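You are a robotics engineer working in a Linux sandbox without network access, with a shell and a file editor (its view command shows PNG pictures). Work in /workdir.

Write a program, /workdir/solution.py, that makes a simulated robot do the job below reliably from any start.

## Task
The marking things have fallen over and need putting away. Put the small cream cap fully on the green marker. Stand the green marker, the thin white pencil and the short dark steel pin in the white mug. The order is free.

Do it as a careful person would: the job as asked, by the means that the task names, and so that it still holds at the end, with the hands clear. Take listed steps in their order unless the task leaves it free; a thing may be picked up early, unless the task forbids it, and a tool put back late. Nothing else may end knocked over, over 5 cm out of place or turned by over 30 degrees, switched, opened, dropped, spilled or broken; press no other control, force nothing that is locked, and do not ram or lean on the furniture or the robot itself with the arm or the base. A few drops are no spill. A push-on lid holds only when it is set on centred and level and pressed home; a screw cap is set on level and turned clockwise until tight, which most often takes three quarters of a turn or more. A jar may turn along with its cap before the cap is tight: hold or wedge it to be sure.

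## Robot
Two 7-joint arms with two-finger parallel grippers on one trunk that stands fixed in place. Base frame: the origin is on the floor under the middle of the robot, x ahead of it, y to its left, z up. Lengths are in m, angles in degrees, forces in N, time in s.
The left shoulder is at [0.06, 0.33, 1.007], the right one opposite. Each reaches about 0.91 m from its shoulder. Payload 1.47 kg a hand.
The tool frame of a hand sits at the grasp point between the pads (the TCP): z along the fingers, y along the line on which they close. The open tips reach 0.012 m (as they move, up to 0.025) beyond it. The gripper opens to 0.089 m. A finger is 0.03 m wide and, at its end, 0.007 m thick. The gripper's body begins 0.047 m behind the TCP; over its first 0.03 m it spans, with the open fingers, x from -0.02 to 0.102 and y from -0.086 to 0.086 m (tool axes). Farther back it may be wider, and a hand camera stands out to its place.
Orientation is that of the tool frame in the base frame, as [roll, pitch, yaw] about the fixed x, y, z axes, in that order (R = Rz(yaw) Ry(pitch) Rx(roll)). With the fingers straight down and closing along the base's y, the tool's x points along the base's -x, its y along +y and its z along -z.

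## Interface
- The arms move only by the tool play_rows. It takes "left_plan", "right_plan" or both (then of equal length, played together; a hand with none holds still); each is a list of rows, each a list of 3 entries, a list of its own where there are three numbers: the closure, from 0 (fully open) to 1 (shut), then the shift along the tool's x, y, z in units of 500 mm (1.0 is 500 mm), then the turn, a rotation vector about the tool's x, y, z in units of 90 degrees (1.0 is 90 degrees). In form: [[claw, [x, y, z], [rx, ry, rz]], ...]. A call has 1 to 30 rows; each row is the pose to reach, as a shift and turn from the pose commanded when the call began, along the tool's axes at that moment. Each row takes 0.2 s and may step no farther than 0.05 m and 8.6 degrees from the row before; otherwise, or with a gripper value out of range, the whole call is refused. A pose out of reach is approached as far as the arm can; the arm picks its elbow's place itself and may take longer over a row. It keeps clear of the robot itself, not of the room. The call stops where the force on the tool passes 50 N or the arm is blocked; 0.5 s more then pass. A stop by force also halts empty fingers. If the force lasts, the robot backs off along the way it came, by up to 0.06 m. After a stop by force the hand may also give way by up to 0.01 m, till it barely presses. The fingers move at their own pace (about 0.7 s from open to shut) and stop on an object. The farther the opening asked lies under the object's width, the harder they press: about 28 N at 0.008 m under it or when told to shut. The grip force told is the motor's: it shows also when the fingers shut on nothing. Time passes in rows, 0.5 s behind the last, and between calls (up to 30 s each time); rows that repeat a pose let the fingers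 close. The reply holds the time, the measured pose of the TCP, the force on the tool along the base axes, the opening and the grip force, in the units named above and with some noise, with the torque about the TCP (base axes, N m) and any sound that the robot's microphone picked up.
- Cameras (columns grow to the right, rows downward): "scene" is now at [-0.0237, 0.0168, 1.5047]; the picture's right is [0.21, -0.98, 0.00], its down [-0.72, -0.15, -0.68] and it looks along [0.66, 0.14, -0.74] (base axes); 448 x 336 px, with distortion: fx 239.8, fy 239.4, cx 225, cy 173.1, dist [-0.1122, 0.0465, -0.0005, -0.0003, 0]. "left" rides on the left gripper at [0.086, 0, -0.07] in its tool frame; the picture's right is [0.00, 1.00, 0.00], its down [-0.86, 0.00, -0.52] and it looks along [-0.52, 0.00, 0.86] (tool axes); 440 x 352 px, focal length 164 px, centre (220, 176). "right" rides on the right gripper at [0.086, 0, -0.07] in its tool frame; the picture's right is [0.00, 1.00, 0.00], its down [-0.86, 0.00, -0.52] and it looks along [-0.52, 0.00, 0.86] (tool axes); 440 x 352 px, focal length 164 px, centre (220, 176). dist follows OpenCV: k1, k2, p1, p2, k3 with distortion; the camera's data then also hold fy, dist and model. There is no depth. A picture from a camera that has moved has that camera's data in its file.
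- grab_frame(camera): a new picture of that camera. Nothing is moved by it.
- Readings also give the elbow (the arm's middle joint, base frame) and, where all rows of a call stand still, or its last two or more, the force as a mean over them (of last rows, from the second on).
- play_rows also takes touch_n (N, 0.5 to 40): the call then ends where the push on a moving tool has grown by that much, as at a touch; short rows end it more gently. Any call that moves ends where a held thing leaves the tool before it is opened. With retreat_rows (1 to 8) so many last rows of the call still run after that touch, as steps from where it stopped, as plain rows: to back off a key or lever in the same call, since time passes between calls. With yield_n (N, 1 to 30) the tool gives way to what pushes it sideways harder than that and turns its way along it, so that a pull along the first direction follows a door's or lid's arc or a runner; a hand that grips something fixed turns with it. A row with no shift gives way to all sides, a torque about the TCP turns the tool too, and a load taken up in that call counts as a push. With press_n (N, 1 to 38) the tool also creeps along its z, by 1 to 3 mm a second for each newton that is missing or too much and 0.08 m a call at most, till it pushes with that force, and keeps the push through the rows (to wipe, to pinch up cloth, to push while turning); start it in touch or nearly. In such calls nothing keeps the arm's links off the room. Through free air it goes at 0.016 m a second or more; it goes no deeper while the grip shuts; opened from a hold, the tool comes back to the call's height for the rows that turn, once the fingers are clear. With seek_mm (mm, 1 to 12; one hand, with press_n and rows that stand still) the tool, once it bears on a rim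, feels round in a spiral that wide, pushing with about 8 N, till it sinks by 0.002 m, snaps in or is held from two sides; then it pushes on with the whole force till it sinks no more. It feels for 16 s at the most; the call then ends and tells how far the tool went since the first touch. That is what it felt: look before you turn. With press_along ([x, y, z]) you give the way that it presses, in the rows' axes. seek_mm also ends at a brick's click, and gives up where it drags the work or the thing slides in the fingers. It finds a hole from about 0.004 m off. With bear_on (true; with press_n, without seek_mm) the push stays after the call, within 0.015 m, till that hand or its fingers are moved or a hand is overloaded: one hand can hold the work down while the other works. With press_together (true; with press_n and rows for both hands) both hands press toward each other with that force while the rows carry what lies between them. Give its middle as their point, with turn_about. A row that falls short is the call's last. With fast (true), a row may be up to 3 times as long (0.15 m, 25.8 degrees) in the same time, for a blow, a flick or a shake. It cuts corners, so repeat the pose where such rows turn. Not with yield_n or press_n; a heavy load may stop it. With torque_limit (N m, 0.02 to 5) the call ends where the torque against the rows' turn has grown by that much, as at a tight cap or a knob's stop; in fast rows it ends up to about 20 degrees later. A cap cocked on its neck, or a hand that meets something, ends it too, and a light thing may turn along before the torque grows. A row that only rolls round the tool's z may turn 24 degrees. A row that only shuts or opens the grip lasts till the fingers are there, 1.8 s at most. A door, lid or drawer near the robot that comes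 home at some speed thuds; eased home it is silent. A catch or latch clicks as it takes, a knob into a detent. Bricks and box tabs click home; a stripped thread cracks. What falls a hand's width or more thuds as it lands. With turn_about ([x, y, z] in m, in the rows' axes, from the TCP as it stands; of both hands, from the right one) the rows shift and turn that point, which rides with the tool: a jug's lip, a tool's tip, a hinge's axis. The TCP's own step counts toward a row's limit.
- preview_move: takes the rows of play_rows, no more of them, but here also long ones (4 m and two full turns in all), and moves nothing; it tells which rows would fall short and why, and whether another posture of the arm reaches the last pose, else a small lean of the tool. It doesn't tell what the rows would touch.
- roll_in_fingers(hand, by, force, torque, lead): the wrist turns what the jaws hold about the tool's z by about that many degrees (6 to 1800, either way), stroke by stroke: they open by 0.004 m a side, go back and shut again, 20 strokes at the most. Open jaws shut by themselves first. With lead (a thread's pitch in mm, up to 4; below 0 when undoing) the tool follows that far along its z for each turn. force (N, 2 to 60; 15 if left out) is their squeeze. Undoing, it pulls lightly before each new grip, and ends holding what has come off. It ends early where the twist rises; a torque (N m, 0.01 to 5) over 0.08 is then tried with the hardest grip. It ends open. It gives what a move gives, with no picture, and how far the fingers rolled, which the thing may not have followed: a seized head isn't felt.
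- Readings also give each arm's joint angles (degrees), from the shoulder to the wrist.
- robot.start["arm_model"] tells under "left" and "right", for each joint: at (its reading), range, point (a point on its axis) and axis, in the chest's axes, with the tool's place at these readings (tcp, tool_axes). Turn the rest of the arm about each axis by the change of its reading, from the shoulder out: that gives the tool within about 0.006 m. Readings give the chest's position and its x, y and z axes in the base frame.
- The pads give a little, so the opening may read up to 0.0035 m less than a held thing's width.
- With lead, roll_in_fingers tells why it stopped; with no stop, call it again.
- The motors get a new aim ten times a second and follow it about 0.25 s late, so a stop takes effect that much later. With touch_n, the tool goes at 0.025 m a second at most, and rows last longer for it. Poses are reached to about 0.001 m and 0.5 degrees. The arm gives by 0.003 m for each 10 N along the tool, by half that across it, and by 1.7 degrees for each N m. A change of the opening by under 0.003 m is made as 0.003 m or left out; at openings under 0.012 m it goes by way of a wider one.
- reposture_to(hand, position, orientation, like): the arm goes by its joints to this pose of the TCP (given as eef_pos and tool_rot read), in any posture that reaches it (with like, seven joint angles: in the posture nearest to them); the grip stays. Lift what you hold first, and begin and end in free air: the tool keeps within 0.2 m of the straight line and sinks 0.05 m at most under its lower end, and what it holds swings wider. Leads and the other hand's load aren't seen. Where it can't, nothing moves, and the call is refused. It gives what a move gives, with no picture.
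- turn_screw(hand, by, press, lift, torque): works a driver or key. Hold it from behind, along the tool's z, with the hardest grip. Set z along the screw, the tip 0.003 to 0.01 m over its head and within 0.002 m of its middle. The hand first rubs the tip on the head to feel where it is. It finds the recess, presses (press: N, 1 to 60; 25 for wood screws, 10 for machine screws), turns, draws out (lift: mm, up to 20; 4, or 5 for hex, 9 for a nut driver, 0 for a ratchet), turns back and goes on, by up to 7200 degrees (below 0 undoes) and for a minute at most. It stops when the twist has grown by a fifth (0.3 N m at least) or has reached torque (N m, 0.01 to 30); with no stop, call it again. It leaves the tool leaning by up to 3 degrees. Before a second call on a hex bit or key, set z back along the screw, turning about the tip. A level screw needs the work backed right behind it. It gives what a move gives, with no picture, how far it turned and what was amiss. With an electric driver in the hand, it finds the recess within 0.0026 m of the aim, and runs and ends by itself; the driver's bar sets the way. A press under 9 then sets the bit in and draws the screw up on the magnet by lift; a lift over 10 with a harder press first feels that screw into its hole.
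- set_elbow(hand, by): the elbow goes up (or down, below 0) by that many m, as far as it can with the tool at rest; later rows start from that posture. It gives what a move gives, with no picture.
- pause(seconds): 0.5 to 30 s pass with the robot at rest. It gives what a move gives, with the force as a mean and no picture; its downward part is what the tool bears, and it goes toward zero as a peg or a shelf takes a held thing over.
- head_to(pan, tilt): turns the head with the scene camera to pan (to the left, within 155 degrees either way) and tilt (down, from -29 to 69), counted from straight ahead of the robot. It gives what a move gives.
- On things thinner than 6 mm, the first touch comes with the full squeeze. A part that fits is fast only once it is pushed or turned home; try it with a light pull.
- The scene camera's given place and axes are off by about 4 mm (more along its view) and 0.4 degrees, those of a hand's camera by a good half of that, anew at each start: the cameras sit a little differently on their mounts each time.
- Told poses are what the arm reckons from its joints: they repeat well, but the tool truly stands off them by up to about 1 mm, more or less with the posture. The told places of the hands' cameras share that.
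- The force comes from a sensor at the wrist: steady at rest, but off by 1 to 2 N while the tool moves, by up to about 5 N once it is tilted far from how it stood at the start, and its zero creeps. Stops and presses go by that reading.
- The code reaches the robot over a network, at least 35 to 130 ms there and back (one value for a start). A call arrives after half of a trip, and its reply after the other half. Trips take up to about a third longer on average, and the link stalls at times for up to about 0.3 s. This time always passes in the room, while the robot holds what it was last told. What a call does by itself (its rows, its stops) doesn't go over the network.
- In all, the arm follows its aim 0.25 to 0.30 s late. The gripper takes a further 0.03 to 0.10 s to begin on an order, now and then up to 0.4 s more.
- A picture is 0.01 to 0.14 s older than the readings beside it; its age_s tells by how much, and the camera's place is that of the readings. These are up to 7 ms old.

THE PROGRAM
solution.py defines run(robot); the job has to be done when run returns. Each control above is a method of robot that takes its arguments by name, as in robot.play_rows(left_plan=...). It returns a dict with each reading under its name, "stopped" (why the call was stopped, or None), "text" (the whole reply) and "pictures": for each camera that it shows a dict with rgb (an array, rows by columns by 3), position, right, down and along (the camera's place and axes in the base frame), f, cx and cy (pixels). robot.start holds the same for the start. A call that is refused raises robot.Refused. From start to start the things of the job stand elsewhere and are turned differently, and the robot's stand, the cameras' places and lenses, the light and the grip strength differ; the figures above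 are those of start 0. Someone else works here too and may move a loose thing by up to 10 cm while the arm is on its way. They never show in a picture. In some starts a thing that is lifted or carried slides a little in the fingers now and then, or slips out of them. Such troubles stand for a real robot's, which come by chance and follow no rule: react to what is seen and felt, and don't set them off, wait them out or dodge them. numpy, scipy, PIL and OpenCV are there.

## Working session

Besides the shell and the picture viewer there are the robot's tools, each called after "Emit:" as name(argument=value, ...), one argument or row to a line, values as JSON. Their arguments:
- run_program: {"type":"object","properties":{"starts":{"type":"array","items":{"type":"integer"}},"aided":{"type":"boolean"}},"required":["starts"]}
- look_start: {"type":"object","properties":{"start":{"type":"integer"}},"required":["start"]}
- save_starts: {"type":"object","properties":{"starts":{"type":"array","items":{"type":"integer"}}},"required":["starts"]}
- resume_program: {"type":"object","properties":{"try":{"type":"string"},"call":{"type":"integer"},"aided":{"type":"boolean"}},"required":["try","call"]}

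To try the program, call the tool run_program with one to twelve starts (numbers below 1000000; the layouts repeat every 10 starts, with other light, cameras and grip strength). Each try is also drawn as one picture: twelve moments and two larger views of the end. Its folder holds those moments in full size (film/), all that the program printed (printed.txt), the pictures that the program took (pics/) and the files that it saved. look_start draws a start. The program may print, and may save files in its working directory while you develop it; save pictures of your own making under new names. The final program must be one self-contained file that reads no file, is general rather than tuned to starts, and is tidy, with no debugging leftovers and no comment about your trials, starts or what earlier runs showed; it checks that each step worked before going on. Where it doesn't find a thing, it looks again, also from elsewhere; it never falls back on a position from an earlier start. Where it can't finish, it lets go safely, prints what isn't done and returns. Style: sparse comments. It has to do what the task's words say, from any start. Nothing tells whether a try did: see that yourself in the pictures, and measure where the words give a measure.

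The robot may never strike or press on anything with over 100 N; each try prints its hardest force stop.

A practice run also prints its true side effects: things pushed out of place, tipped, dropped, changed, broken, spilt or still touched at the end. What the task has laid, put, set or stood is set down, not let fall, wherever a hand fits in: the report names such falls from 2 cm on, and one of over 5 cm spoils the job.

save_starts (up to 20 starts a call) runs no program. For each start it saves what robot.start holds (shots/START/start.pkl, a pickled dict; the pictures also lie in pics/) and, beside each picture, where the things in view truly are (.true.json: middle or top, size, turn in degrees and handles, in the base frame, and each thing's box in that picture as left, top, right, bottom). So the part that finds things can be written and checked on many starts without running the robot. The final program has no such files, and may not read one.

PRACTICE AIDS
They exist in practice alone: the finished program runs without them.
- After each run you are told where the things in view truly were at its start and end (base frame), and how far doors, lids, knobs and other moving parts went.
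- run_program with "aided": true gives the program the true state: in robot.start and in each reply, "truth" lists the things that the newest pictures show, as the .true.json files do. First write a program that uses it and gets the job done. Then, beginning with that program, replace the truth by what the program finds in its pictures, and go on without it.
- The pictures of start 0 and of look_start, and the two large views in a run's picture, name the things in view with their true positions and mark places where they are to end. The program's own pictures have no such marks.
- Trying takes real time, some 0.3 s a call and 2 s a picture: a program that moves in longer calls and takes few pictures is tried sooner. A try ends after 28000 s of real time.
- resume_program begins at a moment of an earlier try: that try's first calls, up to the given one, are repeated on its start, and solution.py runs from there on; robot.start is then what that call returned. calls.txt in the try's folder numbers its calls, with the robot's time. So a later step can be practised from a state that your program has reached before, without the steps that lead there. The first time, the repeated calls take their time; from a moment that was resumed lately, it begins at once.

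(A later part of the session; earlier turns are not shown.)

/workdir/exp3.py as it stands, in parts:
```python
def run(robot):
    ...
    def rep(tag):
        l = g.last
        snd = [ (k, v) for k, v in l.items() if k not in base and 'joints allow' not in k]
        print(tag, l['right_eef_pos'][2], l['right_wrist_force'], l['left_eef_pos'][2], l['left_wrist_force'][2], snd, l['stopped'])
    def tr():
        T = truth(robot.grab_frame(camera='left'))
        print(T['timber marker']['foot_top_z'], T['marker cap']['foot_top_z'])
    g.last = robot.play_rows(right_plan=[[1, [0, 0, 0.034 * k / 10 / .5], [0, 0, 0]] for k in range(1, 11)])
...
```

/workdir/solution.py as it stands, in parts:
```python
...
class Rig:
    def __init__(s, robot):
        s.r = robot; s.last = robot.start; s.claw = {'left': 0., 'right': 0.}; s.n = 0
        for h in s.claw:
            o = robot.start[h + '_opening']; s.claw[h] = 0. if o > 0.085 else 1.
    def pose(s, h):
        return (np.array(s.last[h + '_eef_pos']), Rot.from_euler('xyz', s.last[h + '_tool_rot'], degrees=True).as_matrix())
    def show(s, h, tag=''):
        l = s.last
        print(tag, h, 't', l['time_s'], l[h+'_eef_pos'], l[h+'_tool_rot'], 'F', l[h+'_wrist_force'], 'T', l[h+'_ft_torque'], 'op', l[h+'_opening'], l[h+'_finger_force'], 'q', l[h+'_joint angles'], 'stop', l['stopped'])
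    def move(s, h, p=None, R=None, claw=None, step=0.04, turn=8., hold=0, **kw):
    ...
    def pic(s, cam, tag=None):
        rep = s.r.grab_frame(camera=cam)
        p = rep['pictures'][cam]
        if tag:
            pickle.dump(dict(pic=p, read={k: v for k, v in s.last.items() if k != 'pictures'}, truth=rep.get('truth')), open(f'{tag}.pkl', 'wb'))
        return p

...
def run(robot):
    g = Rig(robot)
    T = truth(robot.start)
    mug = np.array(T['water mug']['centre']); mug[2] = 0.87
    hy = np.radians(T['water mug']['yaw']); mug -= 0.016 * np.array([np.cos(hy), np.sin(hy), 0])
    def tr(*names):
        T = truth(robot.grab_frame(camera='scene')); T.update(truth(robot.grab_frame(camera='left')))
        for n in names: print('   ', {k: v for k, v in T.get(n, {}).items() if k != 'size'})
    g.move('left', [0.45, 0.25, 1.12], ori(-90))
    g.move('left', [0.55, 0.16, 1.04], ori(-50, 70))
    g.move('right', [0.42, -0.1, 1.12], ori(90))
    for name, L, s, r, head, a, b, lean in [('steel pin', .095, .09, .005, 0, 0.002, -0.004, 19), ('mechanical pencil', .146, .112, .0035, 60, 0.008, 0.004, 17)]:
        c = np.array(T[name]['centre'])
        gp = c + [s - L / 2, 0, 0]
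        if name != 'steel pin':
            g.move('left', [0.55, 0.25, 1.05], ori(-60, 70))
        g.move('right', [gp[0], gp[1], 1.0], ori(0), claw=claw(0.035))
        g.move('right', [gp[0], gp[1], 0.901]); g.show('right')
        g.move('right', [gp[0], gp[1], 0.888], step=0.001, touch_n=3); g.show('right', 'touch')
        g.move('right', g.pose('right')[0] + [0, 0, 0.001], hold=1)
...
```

View /workdir/v/a.png

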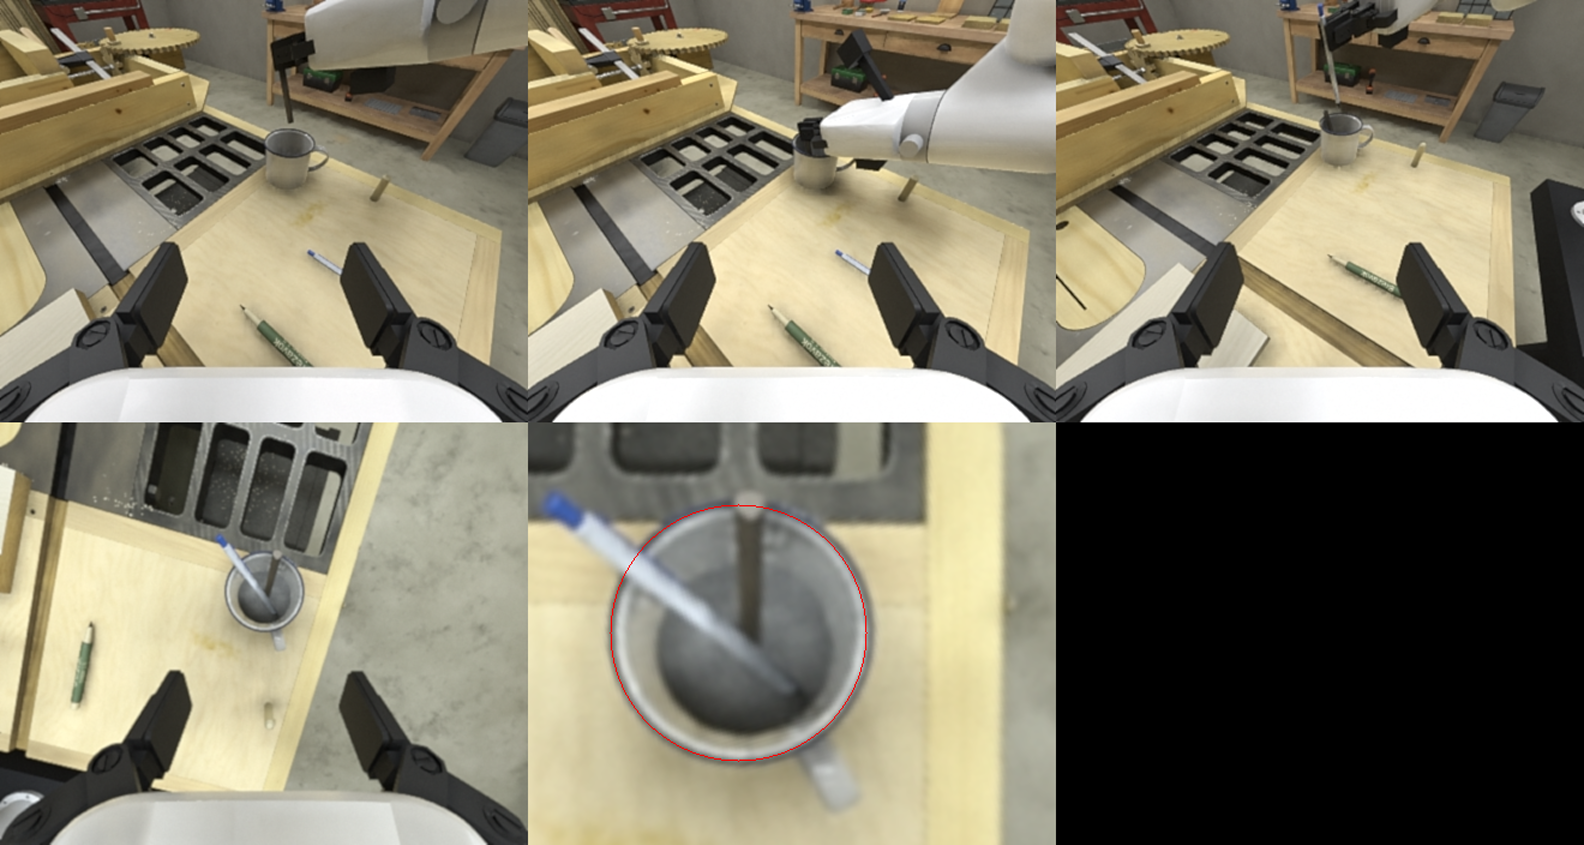

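```bash
cd /workdir; cat >> dev.py <<'EOF'
from scipy.spatial.transform import Rotation as Rot
AM = pickle.load(open('/workdir/shots/0/start.pkl','rb'))['arm_model']
def fk(side, q):
    m = AM[side]; R = np.eye(3); t = np.zeros(3); pts = []; axes = []
    for i in range(7):
        a = np.array(m['axis'][i]); p = np.array(m['point'][i])
        pts.append(R @ p + t); axes.append(R @ a)
        Ri = Rot.from_rotvec(a / np.linalg.norm(a) * np.radians(q[i] - m['at'][i])).as_matrix()
        t = t + R @ (p - Ri @ p); R = R @ Ri
    pts.append(R @ np.array(m['tcp']) + t)
    return np.array(pts) + [0, 0, 1.007], np.array(axes)
EOF
python3 -c "
from dev import *
np.set_printoptions(precision=3,suppress=True,linewidth=200)
for s,q in [('left',[116.4,-83.4,-102.6,154.4,-27.4,-32.7,-68.2]),('right',[-119.4,-37.3,125.9,121.2,-26.2,-41.0,45.8]),('right',[8.2,24.6,5.7,103.1,101.8,44.3,-126.5]),('right',[16.8,25.0,-0.7,121.0,-22.7,-35.5,13.9]),('right',[22.2,58.0,-7.4,18.3,6.3,103.5,-160.5])]:
    P,A=fk(s,q); print(s,q); print(P[[3,4,6,7]].tolist().__class__ and P[[3,4,6,7]].ravel(), np.linalg.norm(P[4]-P[0]), np.linalg.norm(P[3]-P[0]), np.linalg.norm(P[4]-P[3]))
"; grep -E "^ right|^touch" runs/007_start0/printed.txt | sed 's/F \[.*q \[/q [/' | cut -c1-150 | head -9
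```

```text
left [116.4, -83.4, -102.6, 154.4, -27.4, -32.7, -68.2]
[0.236 0.569 1.029 0.307 0.234 0.95  0.416 0.185 0.979 0.491 0.056 0.98 ] 0.27091562606423336 0.29771012287723136 0.3511436458203394
right [-119.4, -37.3, 125.9, 121.2, -26.2, -41.0, 45.8]
[ 0.196 -0.175  1.221  0.474 -0.23   1.015  0.559 -0.142  1.026  0.689 -0.095  0.967] 0.42629208388136375 0.2976489751693246 0.35118949300911617
right [8.2, 24.6, 5.7, 103.1, 101.8, 44.3, -126.5]
[ 0.227 -0.301  1.252  0.536 -0.221  1.104  0.628 -0.182  1.032  0.699 -0.058  0.988] 0.49751801596254197 0.2976566758357593 0.3511894930091163
right [16.8, 25.0, -0.7, 121.0, -22.7, -35.5, 13.9]
[ 0.224 -0.281  1.25   0.47  -0.211  1.01   0.563 -0.136  1.042  0.683 -0.067  0.985] 0.42718251591086315 0.2976575738765483 0.3511894930091162
right [22.2, 58.0, -7.4, 18.3, 6.3, 103.5, -160.5]
[ 0.318 -0.232  1.118  0.611 -0.117  1.275  0.683 -0.092  1.178  0.684 -0.092  1.028] 0.648328050639276 0.2976584954831888 0.35118949300911606
 right t 13.2 [0.5396, -0.0601, 0.9007] [179.8, -0.2, -0.1] q [26.1, 18.8, 3.8, 103.9, -1.7, 57.2, 30.7] stop None
touch right t 15.8 [0.5392, -0.0605, 0.8948] [179.9, -0.1, -0.1] q [26.0, 19.2, 3.8, 104.5, -1.7, 56.4, 30.6] stop stopped in row 10 (right hand): the
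 right t 22.7 [0.6048, -0.0814, 1.0728] [-179.5, -70.8, -0.6] q [24.6, -2.5, 4.8, 123.8, -107.5, 29.1, 120.7] stop None
 right t 24.3 [0.7046, -0.0821, 1.0719] [-179.6, -71.2, -0.2] q [21.0, 13.9, 2.4, 104.3, -109.3, 23.3, 118.2] stop None
 right t 29.1 [0.7043, -0.0817, 0.9818] [178.9, -71.2, 1.2] q [21.1, 20.8, 4.0, 107.2, -124.9, 29.6, 135.4] stop None
 right t 33.7 [0.704, -0.0816, 0.9664] [179.4, -71.0, 0.6] q [21.0, 22.2, 4.4, 107.5, -126.5, 30.8, 137.5] stop stopped in row 20 (right hand): the fo
 right t 35.8 [0.704, -0.0816, 0.9665] [179.4, -71.0, 0.6] q [21.0, 22.2, 4.4, 107.5, -126.5, 30.8, 137.5] stop None
 right t 44.4 [0.5328, 0.0381, 0.901] [179.9, 0.1, -0.1] q [27.3, 28.9, 13.3, 89.6, -7.2, 62.5, 42.5] stop None
touch right t 47.1 [0.5322, 0.0393, 0.8947] [179.9, 0.1, -0.1] q [27.4, 29.3, 13.3, 90.1, -7.3, 61.6, 42.7] stop stopped in row 10 (right hand): the f
```

```bash
cd /workdir; mkdir -p src; cat > src/a_geometry.py <<'EOF'
"""Caps the green marker and stands it, the pencil and the steel pin in the mug."""
from dataclasses import dataclass
from itertools import product

import cv2
import numpy as np
from scipy import ndimage, optimize
from scipy.spatial.transform import Rotation

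X, Y, Z = np.eye(3)

OPEN = 0.089
TIP = 0.0248  # how far the nearly shut fingertips reach beyond the TCP
LENGTH = {"pin": 0.095, "pencil": 0.146, "marker": 0.141, "capped marker": 0.164, "cap": 0.055}
RADIUS = {"pin": 0.005, "pencil": 0.0037, "marker": 0.0065, "capped marker": 0.0065, "cap": 0.007}
BARREL = (0.014, 0.109)  # the green part, from the marker's butt; the cap seats at its end
MUG_HEIGHT, MUG_FLOOR, MUG_INNER, MUG_OUTER, MUG_HANDLE = 0.080, 0.004, 0.038, 0.043, 0.076


def unit(v):
    return np.asarray(v, float) / np.linalg.norm(v)


def turn(axis, degrees):
    return Rotation.from_rotvec(unit(axis) * np.radians(degrees)).as_matrix()


def swing(a, b):
    """The smallest rotation that takes direction a to b."""
    axis = np.cross(a, b)
    if np.linalg.norm(axis) < 1e-9:
        return np.eye(3) if a @ b > 0 else turn(np.cross(a, [0.3, 0.5, 0.8]), 180)
    return turn(axis, angle(a, b))


def angle(a, b):
    return np.degrees(np.arctan2(np.linalg.norm(np.cross(a, b)), np.dot(a, b)))


def heading(v):
    return np.degrees(np.arctan2(v[1], v[0]))


def toward(degrees):
    return np.array([np.cos(np.radians(degrees)), np.sin(np.radians(degrees)), 0.0])


def flat(v):
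    return np.asarray(v) * [1, 1, 0]


def aim(yaw, tilt=0.0):
    """Fingers down with the camera on the side `yaw`, then raised toward that side by `tilt`."""
    return turn(Z, yaw) @ turn(Y, -tilt) @ np.diag([1.0, -1.0, -1.0])


@dataclass
class Pose:
    p: np.ndarray
    R: np.ndarray

    def moved(self, shift):
        return Pose(self.p + shift, self.R)

    def to_base(self, points):
        return points @ self.R.T + self.p


@dataclass
class Rod:
    """A thin thing. Its foot is the pencil's point, the marker's butt or the cap's mouth."""
    kind: str
    foot: np.ndarray
    up: np.ndarray

    def at(self, s):
        return self.foot + np.multiply.outer(s, self.up)

    @property
    def top(self):
        return self.at(LENGTH[self.kind])

    @property
    def middle(self):
        return self.at(LENGTH[self.kind] / 2)

    @property
    def upright(self):
        return abs(self.up[2]) > 0.7

    def points(self):
        return self.at(np.linspace(0, LENGTH[self.kind], 16))

    def flipped(self):
        return Rod(self.kind, self.top, -self.up)

    def in_tool(self, pose):
        return Rod(self.kind, pose.R.T @ (self.foot - pose.p), pose.R.T @ self.up)

    def in_base(self, pose):
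        return Rod(self.kind, pose.to_base(self.foot), pose.R @ self.up)

    def distance(self, points):
        return segment_distance(points, self.foot, self.top) - RADIUS[self.kind]


def segment_distance(points, a, b):
    t = np.clip((points - a) @ (b - a) / ((b - a) @ (b - a)), 0, 1)
    return np.linalg.norm(points - a - t[..., None] * (b - a), axis=-1)


def ring_distance(points, centre, inner, outer, height):
    """Distance to a tube that stands at `centre`."""
    d = points - centre
    r = np.hypot(d[..., 0], d[..., 1])
    side, above = np.maximum(r - outer, inner - r), d[..., 2] - height
    return np.hypot(np.maximum(side, 0), np.maximum(above, 0)) + np.minimum(np.maximum(side, above), 0)


def hand_boxes(opening):
    """The hand as boxes in its tool frame: (x from, x to, y from, y to, z from, z to)."""
    w = opening / 2
    tip = TIP if opening < 0.06 else 0.015
    boxes = [(-0.022, 0.022, -0.045, 0.045, -0.075, -0.047), (-0.038, 0.038, -0.052, 0.052, -0.2, -0.075),
             (0.03, 0.103, -0.016, 0.016, -0.1, -0.052)]
    for s in (-1, 1):
        boxes += [(-0.016, 0.016, s * w, s * (w + 0.008), tip - 0.025, tip),
                  (-0.016, 0.016, s * w, s * (w + 0.017), tip - 0.05, tip - 0.025),
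                  (-0.02, 0.02, s * w / 2, s * (0.05 + 0.8 * w), -0.09, tip - 0.05)]
    return boxes


def hand_points(opening):
    points = []
    for box in hand_boxes(opening):
        spans = [np.linspace(a, b, 2 + int(abs(b - a) / 0.022)) for a, b in zip(box[::2], box[1::2])]
        points += product(*spans)
    # The offset wrist joint may hang out to any side.
    points += [0.12 * toward(a) - 0.25 * Z for a in range(0, 360, 30)]
    return np.array(points)


EOF
cat > src/b_arm.py <<'EOF'
class Setback(Exception):
    """A step did not work; look again and try anew."""


class Arm:
    def __init__(self, robot, state, side):
        self.robot, self.state, self.side = robot, state, side
        self.sign = 1 if side == "left" else -1
        self.shoulder = np.add(state["chest position"], robot.start["arm_model"][side]["point"][0])
        self.asked = self.read("opening")
        self.load = None
        self.heard = ""

    def read(self, name):
        return self.state[f"{self.side}_{name}"]

    @property
    def pose(self):
        R = Rotation.from_euler("xyz", self.read("tool_rot"), degrees=True).as_matrix()
        return Pose(np.array(self.read("eef_pos")), R)

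    @property
    def held(self):
        return self.load.in_base(self.pose)

    def outline(self):
        points = hand_points(self.read("opening"))
        return points if self.load is None else np.vstack([points, self.load.points()])

    def distance(self, points):
        pose = self.pose
        wrist = pose.to_base(-0.25 * Z)
        parts = [(pose.p, pose.to_base(-0.06 * Z), 0.03), (pose.to_base(-0.08 * Z), wrist, 0.06),
                 (pose.to_base(-0.08 * Z), pose.to_base(0.085 * X - 0.07 * Z), 0.025),
                 (wrist, np.array(self.read("elbow")), 0.06)]
        if self.load is not None:
            parts.append((self.held.foot, self.held.top, 0.008))
        return np.min([segment_distance(points, a, b) - r for a, b, r in parts], axis=0)

    def spare_reach(self, pose):
        z = pose.R[:, 2]
        d = pose.p - 0.247 * z - self.shoulder
        return 0.64 - np.hypot(d @ z, np.linalg.norm(np.cross(d, z)) - 0.076)

    def untwisted(self, p, z):
        """The orientation with the fingers along z and the last joint near the middle of its range."""
        R = aim(heading(p - self.shoulder), 45)
        return swing(R[:, 2], z) @ R

    def twist(self, pose):
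        return heading(self.untwisted(pose.p, pose.R[:, 2]).T @ pose.R[:, 0])

    def strain(self, pose):
        """0 for an easy pose, 1 and more where the arm is unlikely to get."""
        outward = unit(flat(pose.p - self.shoulder))
        return (max(0, 1 - self.spare_reach(pose) / 0.03) + max(0, abs(self.twist(pose)) - 140) / 25
                + max(0, angle(pose.R[:, 2], unit(outward - 1.5 * Z)) - 50) / 25)

    def line(self, a, b, step=0.035):
        """Poses from a to b, turning the way round that the last joint allows."""
        ta, tb = self.twist(a), self.twist(b)
        za, zb = a.R[:, 2], b.R[:, 2]
        tilt = Rotation.from_matrix(swing(za, zb)).as_rotvec()
        sweep = angle(za, zb) + abs(tb - ta + heading(a.p - self.shoulder) - heading(b.p - self.shoulder))
        n = int(np.ceil(max(np.linalg.norm(b.p - a.p) / step, sweep / 6.5, 1)))
        poses = []
        for t in np.linspace(0, 1, n + 1)[1:]:
            p = a.p + t * (b.p - a.p)
            z = Rotation.from_rotvec(t * tilt).apply(za)
            poses.append(Pose(p, self.untwisted(p, z) @ turn(Z, ta + t * (tb - ta))))
        return poses

    def play(self, poses, **options):
        """Runs through the poses; tells why the arm stopped early, or None."""
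        start = self.pose
        rows, last = [], start
        for pose in poses:
            step = Rotation.from_matrix(last.R.T @ pose.R).as_rotvec()
            n = int(np.ceil(max(np.degrees(np.linalg.norm(step)) / 8, np.linalg.norm(pose.p - last.p) / 0.045, 1)))
            rows += [Pose(last.p + (pose.p - last.p) * k / n, last.R @ Rotation.from_rotvec(step * k / n).as_matrix())
                     for k in range(1, n + 1)]
            last = pose
        turns = [Rotation.from_matrix(start.R.T @ r.R).as_rotvec(degrees=True) for r in rows[:30]]
        count = next((k for k, w in enumerate(turns) if np.linalg.norm(w) > 165), len(turns))
        stopped = self.send([(start.R.T @ (r.p - start.p), w) for r, w in zip(rows[:count], turns)], **options)
        if stopped or count == len(rows) or np.linalg.norm(self.pose.p - rows[count - 1].p) > 0.02:
            return stopped
        return self.play(rows[count:], **options)

    def send(self, rows, **options):
        closure = float(np.clip(1 - self.asked / OPEN, 0, 1))
        plan = [[closure, (np.asarray(d) / 0.5).tolist(), (np.asarray(w) / 90).tolist()] for d, w in rows]
        return self.take(self.robot.play_rows(**{f"{self.side}_plan": plan}, **options))

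    def take(self, reply):
        self.state.update(reply)
        self.heard = str(reply.get("heard", ""))
        return reply["stopped"]

    def slide(self, shift, step=0.02, **options):
        """A straight move from the commanded pose."""
        d = self.pose.R.T @ shift
        n = int(np.clip(np.ceil(np.linalg.norm(d) / step), 1, 30))
        return self.send([(d * k / n, np.zeros(3)) for k in range(1, n + 1)], **options)

    def settle(self, goal):
        for _ in range(2):
            pose = self.pose
            if np.linalg.norm(goal.p - pose.p) > 0.0008 or np.abs(goal.R - pose.R).max() > 0.01:
                self.play([goal])

    def grip(self, opening):
        self.asked = opening
        if opening > 0:
            self.load = None
        self.send([(np.zeros(3), np.zeros(3))] * 3)

    def holds(self, kind):
        return abs(self.read("opening") - 2 * RADIUS[kind]) < 0.0035


EOF
cat > src/d_job.py <<'EOF'
class Job:
    def __init__(self, robot):
        self.robot = robot
        self.state = dict(robot.start)
        self.left, self.right = self.arms = [Arm(robot, self.state, side) for side in ("left", "right")]
        self.table = None
        self.mug = None
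        self.lying = {}
        self.stood = {}

    def other(self, arm):
        return self.right if arm is self.left else self.left

    # ---- free space and travel

    def clearance(self, points, skip=None):
        """Distance to what is known to be there, the table aside."""
        found = [np.ones(points.shape[:-1])]
        found += [rod.distance(points) for rod in self.lying.values() if rod.kind != skip]
        if self.mug is not None:
            found.append(ring_distance(points, self.mug, MUG_INNER, MUG_OUTER, MUG_HEIGHT))
            found += [rod.in_base(Pose(self.mug, np.eye(3))).distance(points) for rod in self.stood.values()]
        return np.min(found, axis=0)

    def leeway(self, points):
        """Distance to the space round the mug that its handle or what leans in it may take up."""
        if self.mug is None:
            return np.ones(points.shape[:-1])
        height = max([0.07] + [LENGTH[kind] + MUG_FLOOR for kind in self.stood])
        return ring_distance(points, self.mug, -1, MUG_HANDLE, height)

    def room(self, arm, poses):
        outline = arm.outline()
        points = np.array([pose.to_base(outline) for pose in poses])
        return np.array([self.clearance(points).min(1), self.leeway(points).min(1) + 0.005,
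                         points[..., 2].min(1) - self.table, self.other(arm).distance(points).min(1)])

    def route(self, arm, goal):
        """The lowest way to the goal that keeps clear of everything."""
        start = arm.pose
        wanted = np.minimum(self.room(arm, [start, goal]).min(1) - 0.002, 0.02)[:, None]
        ways = [[start, goal]]
        for lift, back in product(np.arange(0, 0.2, 0.03), (0, 0.08)):
            height = max(start.p[2], goal.p[2]) + lift
            vias = [Pose(flat(end.p) + height * Z - back * unit(flat(end.p - arm.shoulder)), end.R)
                    for end in (start, goal)]
            ways.append([start] + vias + [goal])
        best = None
        for way in ways:
            legs = [(a, b) for a, b in zip(way, way[1:]) if np.linalg.norm(a.p - b.p) > 0.001 or a.R is not b.R]
            dense = [pose for a, b in legs for pose in arm.line(a, b, 0.012)] or [goal]
            lack = (wanted - self.room(arm, dense)).max()
            lack = max(lack, min(0, arm.spare_reach(goal), arm.spare_reach(start)) - min(map(arm.spare_reach, dense)))
            if best is None or lack < best[0]:
                best = lack, [pose for a, b in legs for pose in arm.line(a, b)] or [goal]
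            if lack <= 1e-6:
                break
        return best[1]

    def check_loads(self):
        for arm in self.arms:
            if arm.load is not None and not arm.holds(arm.load.kind):
                kind, arm.load = arm.load.kind, None
                raise Setback(f"the {kind} slipped out of the {arm.side} hand")

    def go(self, arm, goal):
        for attempt in range(3):
            stopped = arm.play(self.route(arm, goal))
            self.check_loads()
            pose = arm.pose
            if np.linalg.norm(pose.p - goal.p) < 0.006 and np.abs(pose.R - goal.R).max() < 0.05:
                return
            if stopped and "force" in stopped:
                break
            if attempt == 0:
                self.unwind(arm)
        raise Setback(f"the {arm.side} hand did not get there ({stopped or 'out of reach'})")

    def rest_pose(self, arm):
        return Pose(np.array([0.42, arm.sign * 0.33, max(1.1, self.table + 0.23)]), aim(-arm.sign * 20, 25))

    def unwind(self, arm):
        """Brings the joints back to an easy posture, in free air."""
        rest = self.rest_pose(arm)
        arm.play(self.route(arm, Pose(rest.p + 0.05 * Z, arm.pose.R)))
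        try:
            arm.take(self.robot.reposture_to(
                hand=arm.side, position=(rest.p + 0.05 * Z).tolist(), like=[0, -25, 0, 115, 0, 65, 0],
                orientation=Rotation.from_matrix(rest.R).as_euler("xyz", degrees=True).tolist()))
        except self.robot.Refused:
            pass
        self.check_loads()

    # ---- picking up

    def grasp_cost(self, arm, rod, pose, opening):
        points = pose.to_base(hand_points(opening))
        hard = self.clearance(points, skip=rod.kind).min()
        return (max(arm.strain(pose), arm.strain(pose.moved(0.03 * Z))) + max(0, 1.25 - hard / 0.008)
                + 0.3 * np.clip(1 - self.leeway(points).min() / 0.01, 0, 2)
                + 0.3 * np.linalg.norm(pose.p - arm.shoulder))

    def lying_grasps(self, rod, places, arms, either_end):
        """Grasps from above, with the camera on the side of the end that is to go up."""
        for (flip, one), s, arm in product(enumerate([rod, rod.flipped()][:1 + either_end]), places, arms):
            pose = Pose(flat(one.at(s)) + (self.table + TIP + 0.001) * Z, aim(heading(one.up)))
            cost = self.grasp_cost(arm, one, pose, 0.034) + 0.4 * flip + 3 * abs(s - places[0])
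            yield cost, arm, one, pose

    def standing_grasps(self, rod, arms):
        for yaw, tilt, arm in product(range(0, 360, 15), (0, 20), arms):
            R = aim(yaw, tilt)
            pose = Pose(flat(rod.foot) + (self.table + 0.035) * Z - 0.018 * R[:, 2], R)
            yield self.grasp_cost(arm, rod, pose, 0.04) + tilt / 50 + abs(yaw - 90) / 900, arm, rod, pose

    def grasps(self, rod, arms=None):
        if rod.upright:
            return list(self.standing_grasps(rod, arms or [self.right]))
        if rod.kind == "cap":
            return list(self.lying_grasps(rod, [0.04], arms or [self.right], False))
        if rod.kind == "marker":
            return list(self.lying_grasps(rod, [0.06, 0.05, 0.04], arms or [self.left], False))
        places = {"pin": [0.091], "pencil": [0.12, 0.11], "capped marker": [0.13, 0.115]}[rod.kind]
        return list(self.lying_grasps(rod, places, arms or self.arms, True))

    def pick(self, kind):
        rod = self.find(kind)
        cost, arm, rod, pose = min(self.grasps(rod), key=lambda g: g[0])
        self.make_way(self.other(arm))
        rod = self.inspect(arm, rod)
        cost, arm, rod, pose = min(self.grasps(rod, [arm]), key=lambda g: g[0])
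        print("pick", kind, arm.side, round(cost, 2))
        arm.grip(0.04 if rod.upright else 0.034)
        self.go(arm, pose.moved((0.04 if rod.upright else 0.03) * Z))
        self.confirm(arm, rod)
        if rod.upright:
            blocked = arm.play(arm.line(arm.pose, pose, 0.005), touch_n=3)
        else:
            blocked = arm.play(arm.line(arm.pose, pose.moved(0.004 * Z), 0.005), touch_n=4)
            if not blocked and arm.slide(-0.012 * Z, 0.001, touch_n=3):
                self.table = arm.pose.p[2] - TIP
                arm.slide(0.0009 * Z)
        if not blocked:
            arm.grip(0)
        if blocked or not arm.holds(kind):
            arm.grip(0.04)
            arm.slide(0.06 * Z)
            raise Setback(f"the {kind} was not where the fingers closed")
        arm.load = rod.in_tool(arm.pose)
        arm.load.foot[1] = arm.load.up[1] = 0
        del self.lying[kind]
        arm.slide(0.03 * Z, 0.008)
        self.check_loads()
        return arm

    def make_way(self, arm):
        if arm.load is None:
            self.go(arm, self.rest_pose(arm))

    # ---- standing things in the mug

    def stances(self, arm, avoid):
        """Ways to set the held thing down in the mug so that it leans steeply against the rim."""
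        load = arm.load
        lean = LEAN[load.kind]
        depth = MUG_HEIGHT - MUG_FLOOR
        out = MUG_INNER - RADIUS[load.kind] - GAP[load.kind] - depth * np.tan(np.radians(lean))
        outline = hand_points(2 * RADIUS[load.kind] + 0.008)
        for side in range(0, 360, 15):
            up = turn(Z, side) @ turn(Y, lean) @ Z
            rod = Rod(load.kind, out * toward(side) + MUG_FLOOR * Z, up)
            apart = min([0.025] + [o.distance(rod.points()).min() for o in self.stood.values()])
            cost = (0.025 - apart) / 0.012 + sum(angle(toward(side), flat(a.up)) < 40 for a in avoid)
            for roll in range(0, 360, 15):
                R = turn(up, roll) @ swing(load.up, up)
                pose = Pose(self.mug + rod.foot - R @ load.foot, R)
                strain = max(arm.strain(pose), arm.strain(pose.moved(0.1 * Z)))
                if strain < 1.5:
                    points = pose.to_base(outline)
                    yield (cost + strain + max(0, 1 - self.clearance(points).min() / 0.008)
                           + max(0, 1 - (points[:, 2].min() - self.table) / 0.03)
                           + abs(arm.twist(pose)) / 300 + 0.5 * R[2, 2]), rod, pose

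    def stand(self, arm):
        kind, avoid = arm.load.kind, []
        self.watch_mug(self.other(arm))
        for _ in range(6):
            mug = self.mug
            cost, rod, pose = min(self.stances(arm, avoid), key=lambda s: s[0])
            print("stand", kind, round(cost, 2), round(heading(rod.up)), np.round(pose.R[:, 2], 2), "out", np.round(rod.foot, 3))
            above = pose.moved((MUG_HEIGHT + 0.025) * Z)
            self.go(arm, above)
            self.watch_mug(self.other(arm))
            if np.linalg.norm(self.mug - mug) > 0.005:
                continue
            pose = pose.moved(self.mug - mug)
            arm.settle(above.moved(self.mug - mug))
            touched = arm.play(arm.line(arm.pose, pose.moved(0.012 * Z), 0.004), touch_n=3)
            touched = touched or arm.slide(-0.025 * Z, 0.001, touch_n=2.5)
            self.check_loads()
            print("floor", arm.pose.p[2] - pose.p[2], touched)
            if touched and arm.pose.p[2] - pose.p[2] < 0.015:
                break
            avoid.append(rod)
            arm.play(arm.line(arm.pose, above, 0.015))
        else:
            raise Setback(f"found no way down into the mug for the {kind}")
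        arm.grip(arm.read("opening") + 0.008)
        self.stood[kind] = rod
        back = -arm.pose.R[:, 2]
        arm.slide(0.035 * unit(back + 0.4 * Z), 0.007)
        arm.slide(0.05 * unit(back + 0.6 * Z))

    # ---- capping

    def cap_marker(self):
        left, right = self.left, self.right
        if right.load is None:
            self.pick("cap")
        if left.load is None:
            self.pick("marker")
        R = aim(-60, 65)
        station = Pose(self.spot + 0.02 * Z - R @ left.load.foot, R)
        self.go(left, station)
        marker = left.held
        axis = marker.up
        self.go(right, self.over(marker, 0.03))
        right.settle(self.over(marker, 0.008))
        self.look(left), self.look(right)
        touched = right.slide(-0.036 * axis, 0.003, touch_n=4)
        for _ in range(14):
            right.slide(-0.003 * axis)
            force = np.dot(right.read("wrist_force"), axis)
            if "snap" in right.heard or force > 28:
                break
        print("snap", right.heard, force, touched)
        if "snap" not in right.heard:
            raise Setback("no snap")
        for _ in range(14):
            if np.dot(np.subtract(right.read("wrist_force"), self.zero), axis) < 2:
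                break
            right.slide(0.002 * axis)
        cap = right.held
        capped = Rod("capped marker", cap.at(-BARREL[1]), cap.up)
        right.grip(0.026)
        middle = cap.at(0.04)
        R = right.pose.R @ turn(Y, 45)
        about = [Pose(middle - 0.014 * r[:, 2], r) for r in (right.pose.R @ turn(Y, a) for a in np.linspace(0, 45, 8))]
        right.play(about)
        right.grip(0)
        right.load = capped.in_tool(right.pose)
        left.grip(0.03)
        left.slide(-0.06 * left.pose.R[:, 2])
        self.check_loads()

    def over(self, marker, gap):
        """The right hand's pose that holds the cap in line over the marker's tip, the two hands closing crosswise."""
        load, arm = self.right.load, self.right
        self.zero = arm.read("wrist_force")
        side = unit(np.cross(marker.up, self.left.pose.R[:, 1]))
        own = np.column_stack([load.up, Y, np.cross(load.up, Y)])
        options = []
        for y in (side, -side):
            R = np.column_stack([marker.up, y, np.cross(marker.up, y)]) @ own.T
            options.append(Pose(marker.top + gap * marker.up - R @ load.foot, R))
        return min(options, key=lambda pose: arm.strain(pose) + abs(arm.twist(pose)) / 300)

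    def run(self):
        self.survey()
        self.spot = flat(np.mean([rod.middle for rod in self.lying.values() if rod.kind != "cap"], axis=0)) + self.table * Z
        for kind in ("pin", "pencil", "capped marker"):
            for _ in range(4):
                try:
                    if kind == "capped marker" and not self.capped():
                        self.cap_marker()
                    arm = next((a for a in self.arms if a.load and a.load.kind == kind), None) or self.pick(kind)
                    self.stand(arm)
                    break
                except Setback as why:
                    print("SETBACK", why)
        for arm in self.arms:
            self.go(arm, self.rest_pose(arm))
        self.final_look()


EOF
cat > src/e_aided.py <<'EOF'
import pickle, os
rng = np.random.default_rng()
LEAN = {"pin": float(rng.choice([12, 19])), "pencil": float(rng.choice([5, 8, 11])), "capped marker": float(rng.choice([5, 8, 11]))}
GAP = {"pin": 0.005, "pencil": float(rng.choice([0.001, 0.003])), "capped marker": float(rng.choice([0.001, 0.003]))}
NAMES = {"pin": "steel pin", "pencil": "mechanical pencil", "marker": "timber marker", "cap": "marker cap", "capped marker": "timber marker"}

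class Aided(Job):
    n = 0
    def T(self):
        return self.robot.T
    def look(self, arm, tag='x'):
        rep = self.robot.grab_frame(camera=arm.side)
        self.n += 1
        pickle.dump(dict(pic=rep['pictures'][arm.side], side=arm.side, truth=dict(self.T()), state={k: v for k, v in self.state.items() if k not in ('pictures', 'truth', 'text', 'arm_model')}), open(f'p{self.n:02d}_{tag}.pkl', 'wb'))
    def true_rod(self, kind):
        t = self.T()[NAMES[kind]]
        up = toward(t['yaw'] + 90) if t['tilt'] > 45 else Z
        L = LENGTH['marker' if kind == 'capped marker' else kind]
        return Rod(kind, np.array(t['centre']) - up * L / 2, up)
    def true_mug(self):
        t = self.T()['water mug']
        self.mug = flat(t['centre']) - 0.016 * toward(t['yaw']) + 0.87 * Z
    def survey(self):
        print(LEAN, GAP)
        self.table = 0.87
        for arm in self.arms: self.go(arm, self.rest_pose(arm))
        for arm, y in ((self.left, 0.14), (self.right, -0.14)):
            self.go(arm, Pose(np.array([0.46, y, 1.11]), aim(-arm.sign * 10, 20))); self.look(arm, 'survey')
        for k in ('pin', 'pencil', 'marker', 'cap'): self.lying[k] = self.true_rod(k)
        self.true_mug()
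    def find(self, kind):
        self.robot.grab_frame(camera='scene')
        self.lying[kind] = self.true_rod(kind); self.true_mug()
        return self.lying[kind]
    def inspect(self, arm, rod):
        arm.grip(OPEN)
        yaw = 90 if rod.upright else heading(rod.up)
        self.go(arm, Pose(flat(rod.middle) - (0.0 if rod.upright else 0.05) * toward(yaw) + (self.table + (0.09 if rod.upright else 0.11)) * Z, aim(yaw)))
        self.look(arm, 'inspect_' + rod.kind)
        self.lying[rod.kind] = self.true_rod(rod.kind)
        return self.lying[rod.kind]
    def confirm(self, arm, rod):
        self.look(arm, 'confirm_' + rod.kind)
        if np.linalg.norm(self.true_rod(rod.kind).middle - rod.middle) > 0.004:
            raise Setback('moved')
    def watch_mug(self, arm):
        d = toward(heading(self.mug - arm.shoulder) - arm.sign * 35)
        R = aim(heading(d), 70)
        cam = self.mug - 0.24 * d + 0.25 * Z
        goal = Pose(cam - R @ [0.086, 0, -0.07], R)
        if np.linalg.norm(goal.p - arm.pose.p) > 0.02:
            arm.grip(OPEN); self.go(arm, goal)
        self.look(arm, 'watch'); self.true_mug()
    def capped(self):
        T = self.T()
        return abs(np.linalg.norm(np.subtract(T['timber marker']['centre'], T['marker cap']['centre'])) - 0.066) < 0.002
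    def final_look(self):
        self.watch_mug(self.left)
        self.robot.pause(seconds=10)
        self.look(self.left, 'final')
        print('FINAL', LEAN, GAP, {k: (v['tilt'], v['foot_top_z']) for k, v in self.T().items()})

class Spy:
    def __init__(s, robot):
        s._r = robot; s.start = robot.start; s.Refused = robot.Refused; s.T = {t['name']: t for t in robot.start.get('truth', [])}; s.job = None; s.rel = {}; s.k = 0
    def __getattr__(s, name):
        def call(**kw):
            rep = getattr(s._r, name)(**kw); s.k += 1
            new = {t['name']: t for t in rep.get('truth', [])}
            if rep.get('heard') or (rep['stopped'] and 'as much as was asked' not in rep['stopped']): print(f'  [{s.k}] heard', rep.get('heard'), 'stop', rep['stopped'])
            held = {}
            for arm in s.job.arms:
                if arm.load is not None and 'time_s' in rep and arm.side + '_eef_pos' in rep:
                    held[NAMES[arm.load.kind]] = Pose(np.array(rep[arm.side + '_eef_pos']), Rotation.from_euler('xyz', rep[arm.side + '_tool_rot'], degrees=True).as_matrix()), arm
                    if arm.load.kind == 'capped marker': held['marker cap'] = held['timber marker']
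            for n, t in new.items():
                if n in held:
                    pose, arm = held[n]
                    r = pose.R.T @ (np.array(t['centre']) - pose.p); key = (n, arm.side, arm.load.kind)
                    if key not in s.rel or np.linalg.norm(r - s.rel[key]) > 0.002:
                        print(f'  [{s.k}] in hand', n, arm.side, np.round(r * 1000, 1), 'tilt', t['tilt'], 'expected', round(angle(pose.R @ arm.load.up, Z)), 'op', rep[arm.side + '_opening']); s.rel[key] = r
                elif n in s.T and np.linalg.norm(np.subtract(t['centre'], s.T[n]['centre'])) > 0.0025 and not any(a.load and NAMES[a.load.kind] == n for a in s.job.arms):
                    print(f'  [{s.k}] MOVED', n, s.T[n]['centre'], '->', t['centre'], 'yaw', s.T[n]['yaw'], t['yaw'], 'tilt', s.T[n]['tilt'], t['tilt'], 'tcp', rep.get('left_eef_pos'), rep.get('right_eef_pos'))
            s.T.update(new)
            return rep
        return call

def run(robot):
    spy = Spy(robot); job = Aided(spy); spy.job = job
    job.run()
EOF
cat src/a_geometry.py src/b_arm.py src/d_job.py src/e_aided.py > solution.py; python3 -c "import solution"
```

```text
(no output)
```

Emit:
run_program(
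  starts=[0],
  aided=true,
)

```text
start 0: the program ran to its end; ended at 245 s after 137 calls; force stops 0; side effects: none; picture: runs/008_start0/film.png
truly, at the start (base frame, m): timber marker middle [0.521, 0.159, 0.876], turned -90.0 degrees; water mug middle [0.679, -0.086, 0.91], turned -148.0 degrees; mechanical pencil middle [0.493, 0.039, 0.874], turned -90.0 degrees; steel pin middle [0.497, -0.06, 0.875], turned -90.0 degrees; marker cap middle [0.53, -0.131, 0.897], turned -90.0 degrees
truly, at the end (base frame, m): timber marker middle [0.665, -0.08, 0.94], turned -153.0 degrees; water mug middle [0.679, -0.086, 0.91], turned -148.0 degrees; mechanical pencil middle [0.684, -0.111, 0.946], turned -154.0 degrees; steel pin middle [0.717, -0.077, 0.921], turned 114.0 degrees; marker cap middle [0.636, -0.081, 0.999], turned -169.0 degrees; pale end board middle [0.683, 0.385, 0.879], turned -128.0 degrees
 steel pin left [-30.6   1.3 141.4] tilt 90 expected 90 op 0.0
SETBACK the pin slipped out of the left hand
pick pin left 0.57
  [37] in hand steel pin left [-43.9   0.2  20.2] tilt 90 expected 90 op 0.0102
stand pin 0.73 0 [ 0.98  0.   -0.2 ] out [0.012 0.    0.004]
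floor 0.0010509285476832941 stopped in row 15 (left hand): the force on the tool changed by as much as was asked; the commanded pose now lies on the row's line, as far along as the tool got
  [47] MOVED steel pin [0.714, -0.077, 0.921] -> [0.717, -0.077, 0.921] yaw 114.0 114.0 tilt 168 165 tcp [0.7028, -0.0776, 0.9683] [0.5814, -0.2477, 1.0154]
pick pencil left 0.17
  [62] in hand mechanical pencil left [-46.8   0.1  22.4] tilt 90 expected 90 op 0.0093
stand pencil 0.64 -105 [ 0.43 -0.9  -0.06] out [-0.006 -0.024  0.004]
floor -1.0155291767066643e-05 stopped in row 16 (left hand): the force on the tool changed by as much as was asked; the commanded pose now lies on the row's line, as far along as the tool got
  [72] MOVED mechanical pencil [0.685, -0.107, 0.947] -> [0.684, -0.111, 0.946] yaw -155.0 -154.0 tilt 5 10 tcp [0.6742, -0.0912, 0.9949] [0.5808, -0.2481, 1.0156]
pick cap right 0.16
  [85] in hand marker cap right [ 0.3 -0.6 24.8] tilt 0 expected 0 op 0.0147
pick marker left 0.15
  [97] in hand timber marker left [ 9.3  0.  18.6] tilt 90 expected 90 op 0.0128
  [109] heard snap stop None
snap snap 9.587443986654645 None
  [119] in hand timber marker right [-55.7  -0.7  68.8] tilt 25 expected 25 op 0.0147
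  [119] in hand marker cap right [-10.4  -1.   22.2] tilt 25 expected 25 op 0.0147
stand capped marker 0.1 180 [ 0.8   0.18 -0.56] out [-0.014  0.     0.004]
floor 0.0003296155483412111 stopped in row 15 (right hand): the force on the tool changed by as much as was asked; the commanded pose now lies on the row's line, as far along as the tool got
  [128] MOVED timber marker [0.664, -0.077, 0.944] -> [0.665, -0.08, 0.94] yaw -150.0 -153.0 tilt 11 25 tcp [0.6155, 0.1112, 1.0138] [0.6395, -0.08, 1.0283]
  [128] MOVED marker cap [0.651, -0.078, 1.008] -> [0.636, -0.081, 0.999] yaw -165.0 -169.0 tilt 11 25 tcp [0.6155, 0.1112, 1.0138] [0.6395, -0.08, 1.0283]
FINAL {'pin': 12.0, 'pencil': 5.0, 'capped marker': 11.0} {'pin': 0.005, 'pencil': 0.003, 'capped marker': 0.003} {'timber marker': (25, [0.873, 1.007]), 'water mug': (0, [0.87, 0.95]), 'mechanical pencil': (10, [0.873, 1.019]), 'steel pin': (165, [0.874, 0.969]), 'marker cap': (25, [0.97, 1.028]), 'pale end board': (90, [0.87, 0.889])}
```

```bash
cd /workdir; head -12 runs/008_start0/printed.txt | cut -c1-250
```

```text
{'pin': 12.0, 'pencil': 5.0, 'capped marker': 11.0} {'pin': 0.005, 'pencil': 0.003, 'capped marker': 0.003}
pick pin left 0.57
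  [20] in hand steel pin left [-43.9   0.5  20.4] tilt 90 expected 90 op 0.0099
stand pin 0.69 0 [ 0.98  0.   -0.21] out [0.012 0.    0.004]
  [24] heard None stop stopped in row 4 (left hand): the held thing left the tool; the commanded pose is now the measured one
  [24] in hand steel pin left [-30.6   1.3 141.4] tilt 90 expected 90 op 0.0
SETBACK the pin slipped out of the left hand
pick pin left 0.57
  [37] in hand steel pin left [-43.9   0.2  20.2] tilt 90 expected 90 op 0.0102
stand pin 0.73 0 [ 0.98  0.   -0.2 ] out [0.012 0.    0.004]
floor 0.0010509285476832941 stopped in row 15 (left hand): the force on the tool changed by as much as was asked; the commanded pose now lies on the row's line, as far along as the tool got
  [47] MOVED steel pin [0.714, -0.077, 0.921] -> [0.717, -0.077, 0.921] yaw 114.0 114.0 tilt 168 165 tcp [0.7028, -0.0776, 0.9683] [0.5814, -0.2477, 1.0154]
```

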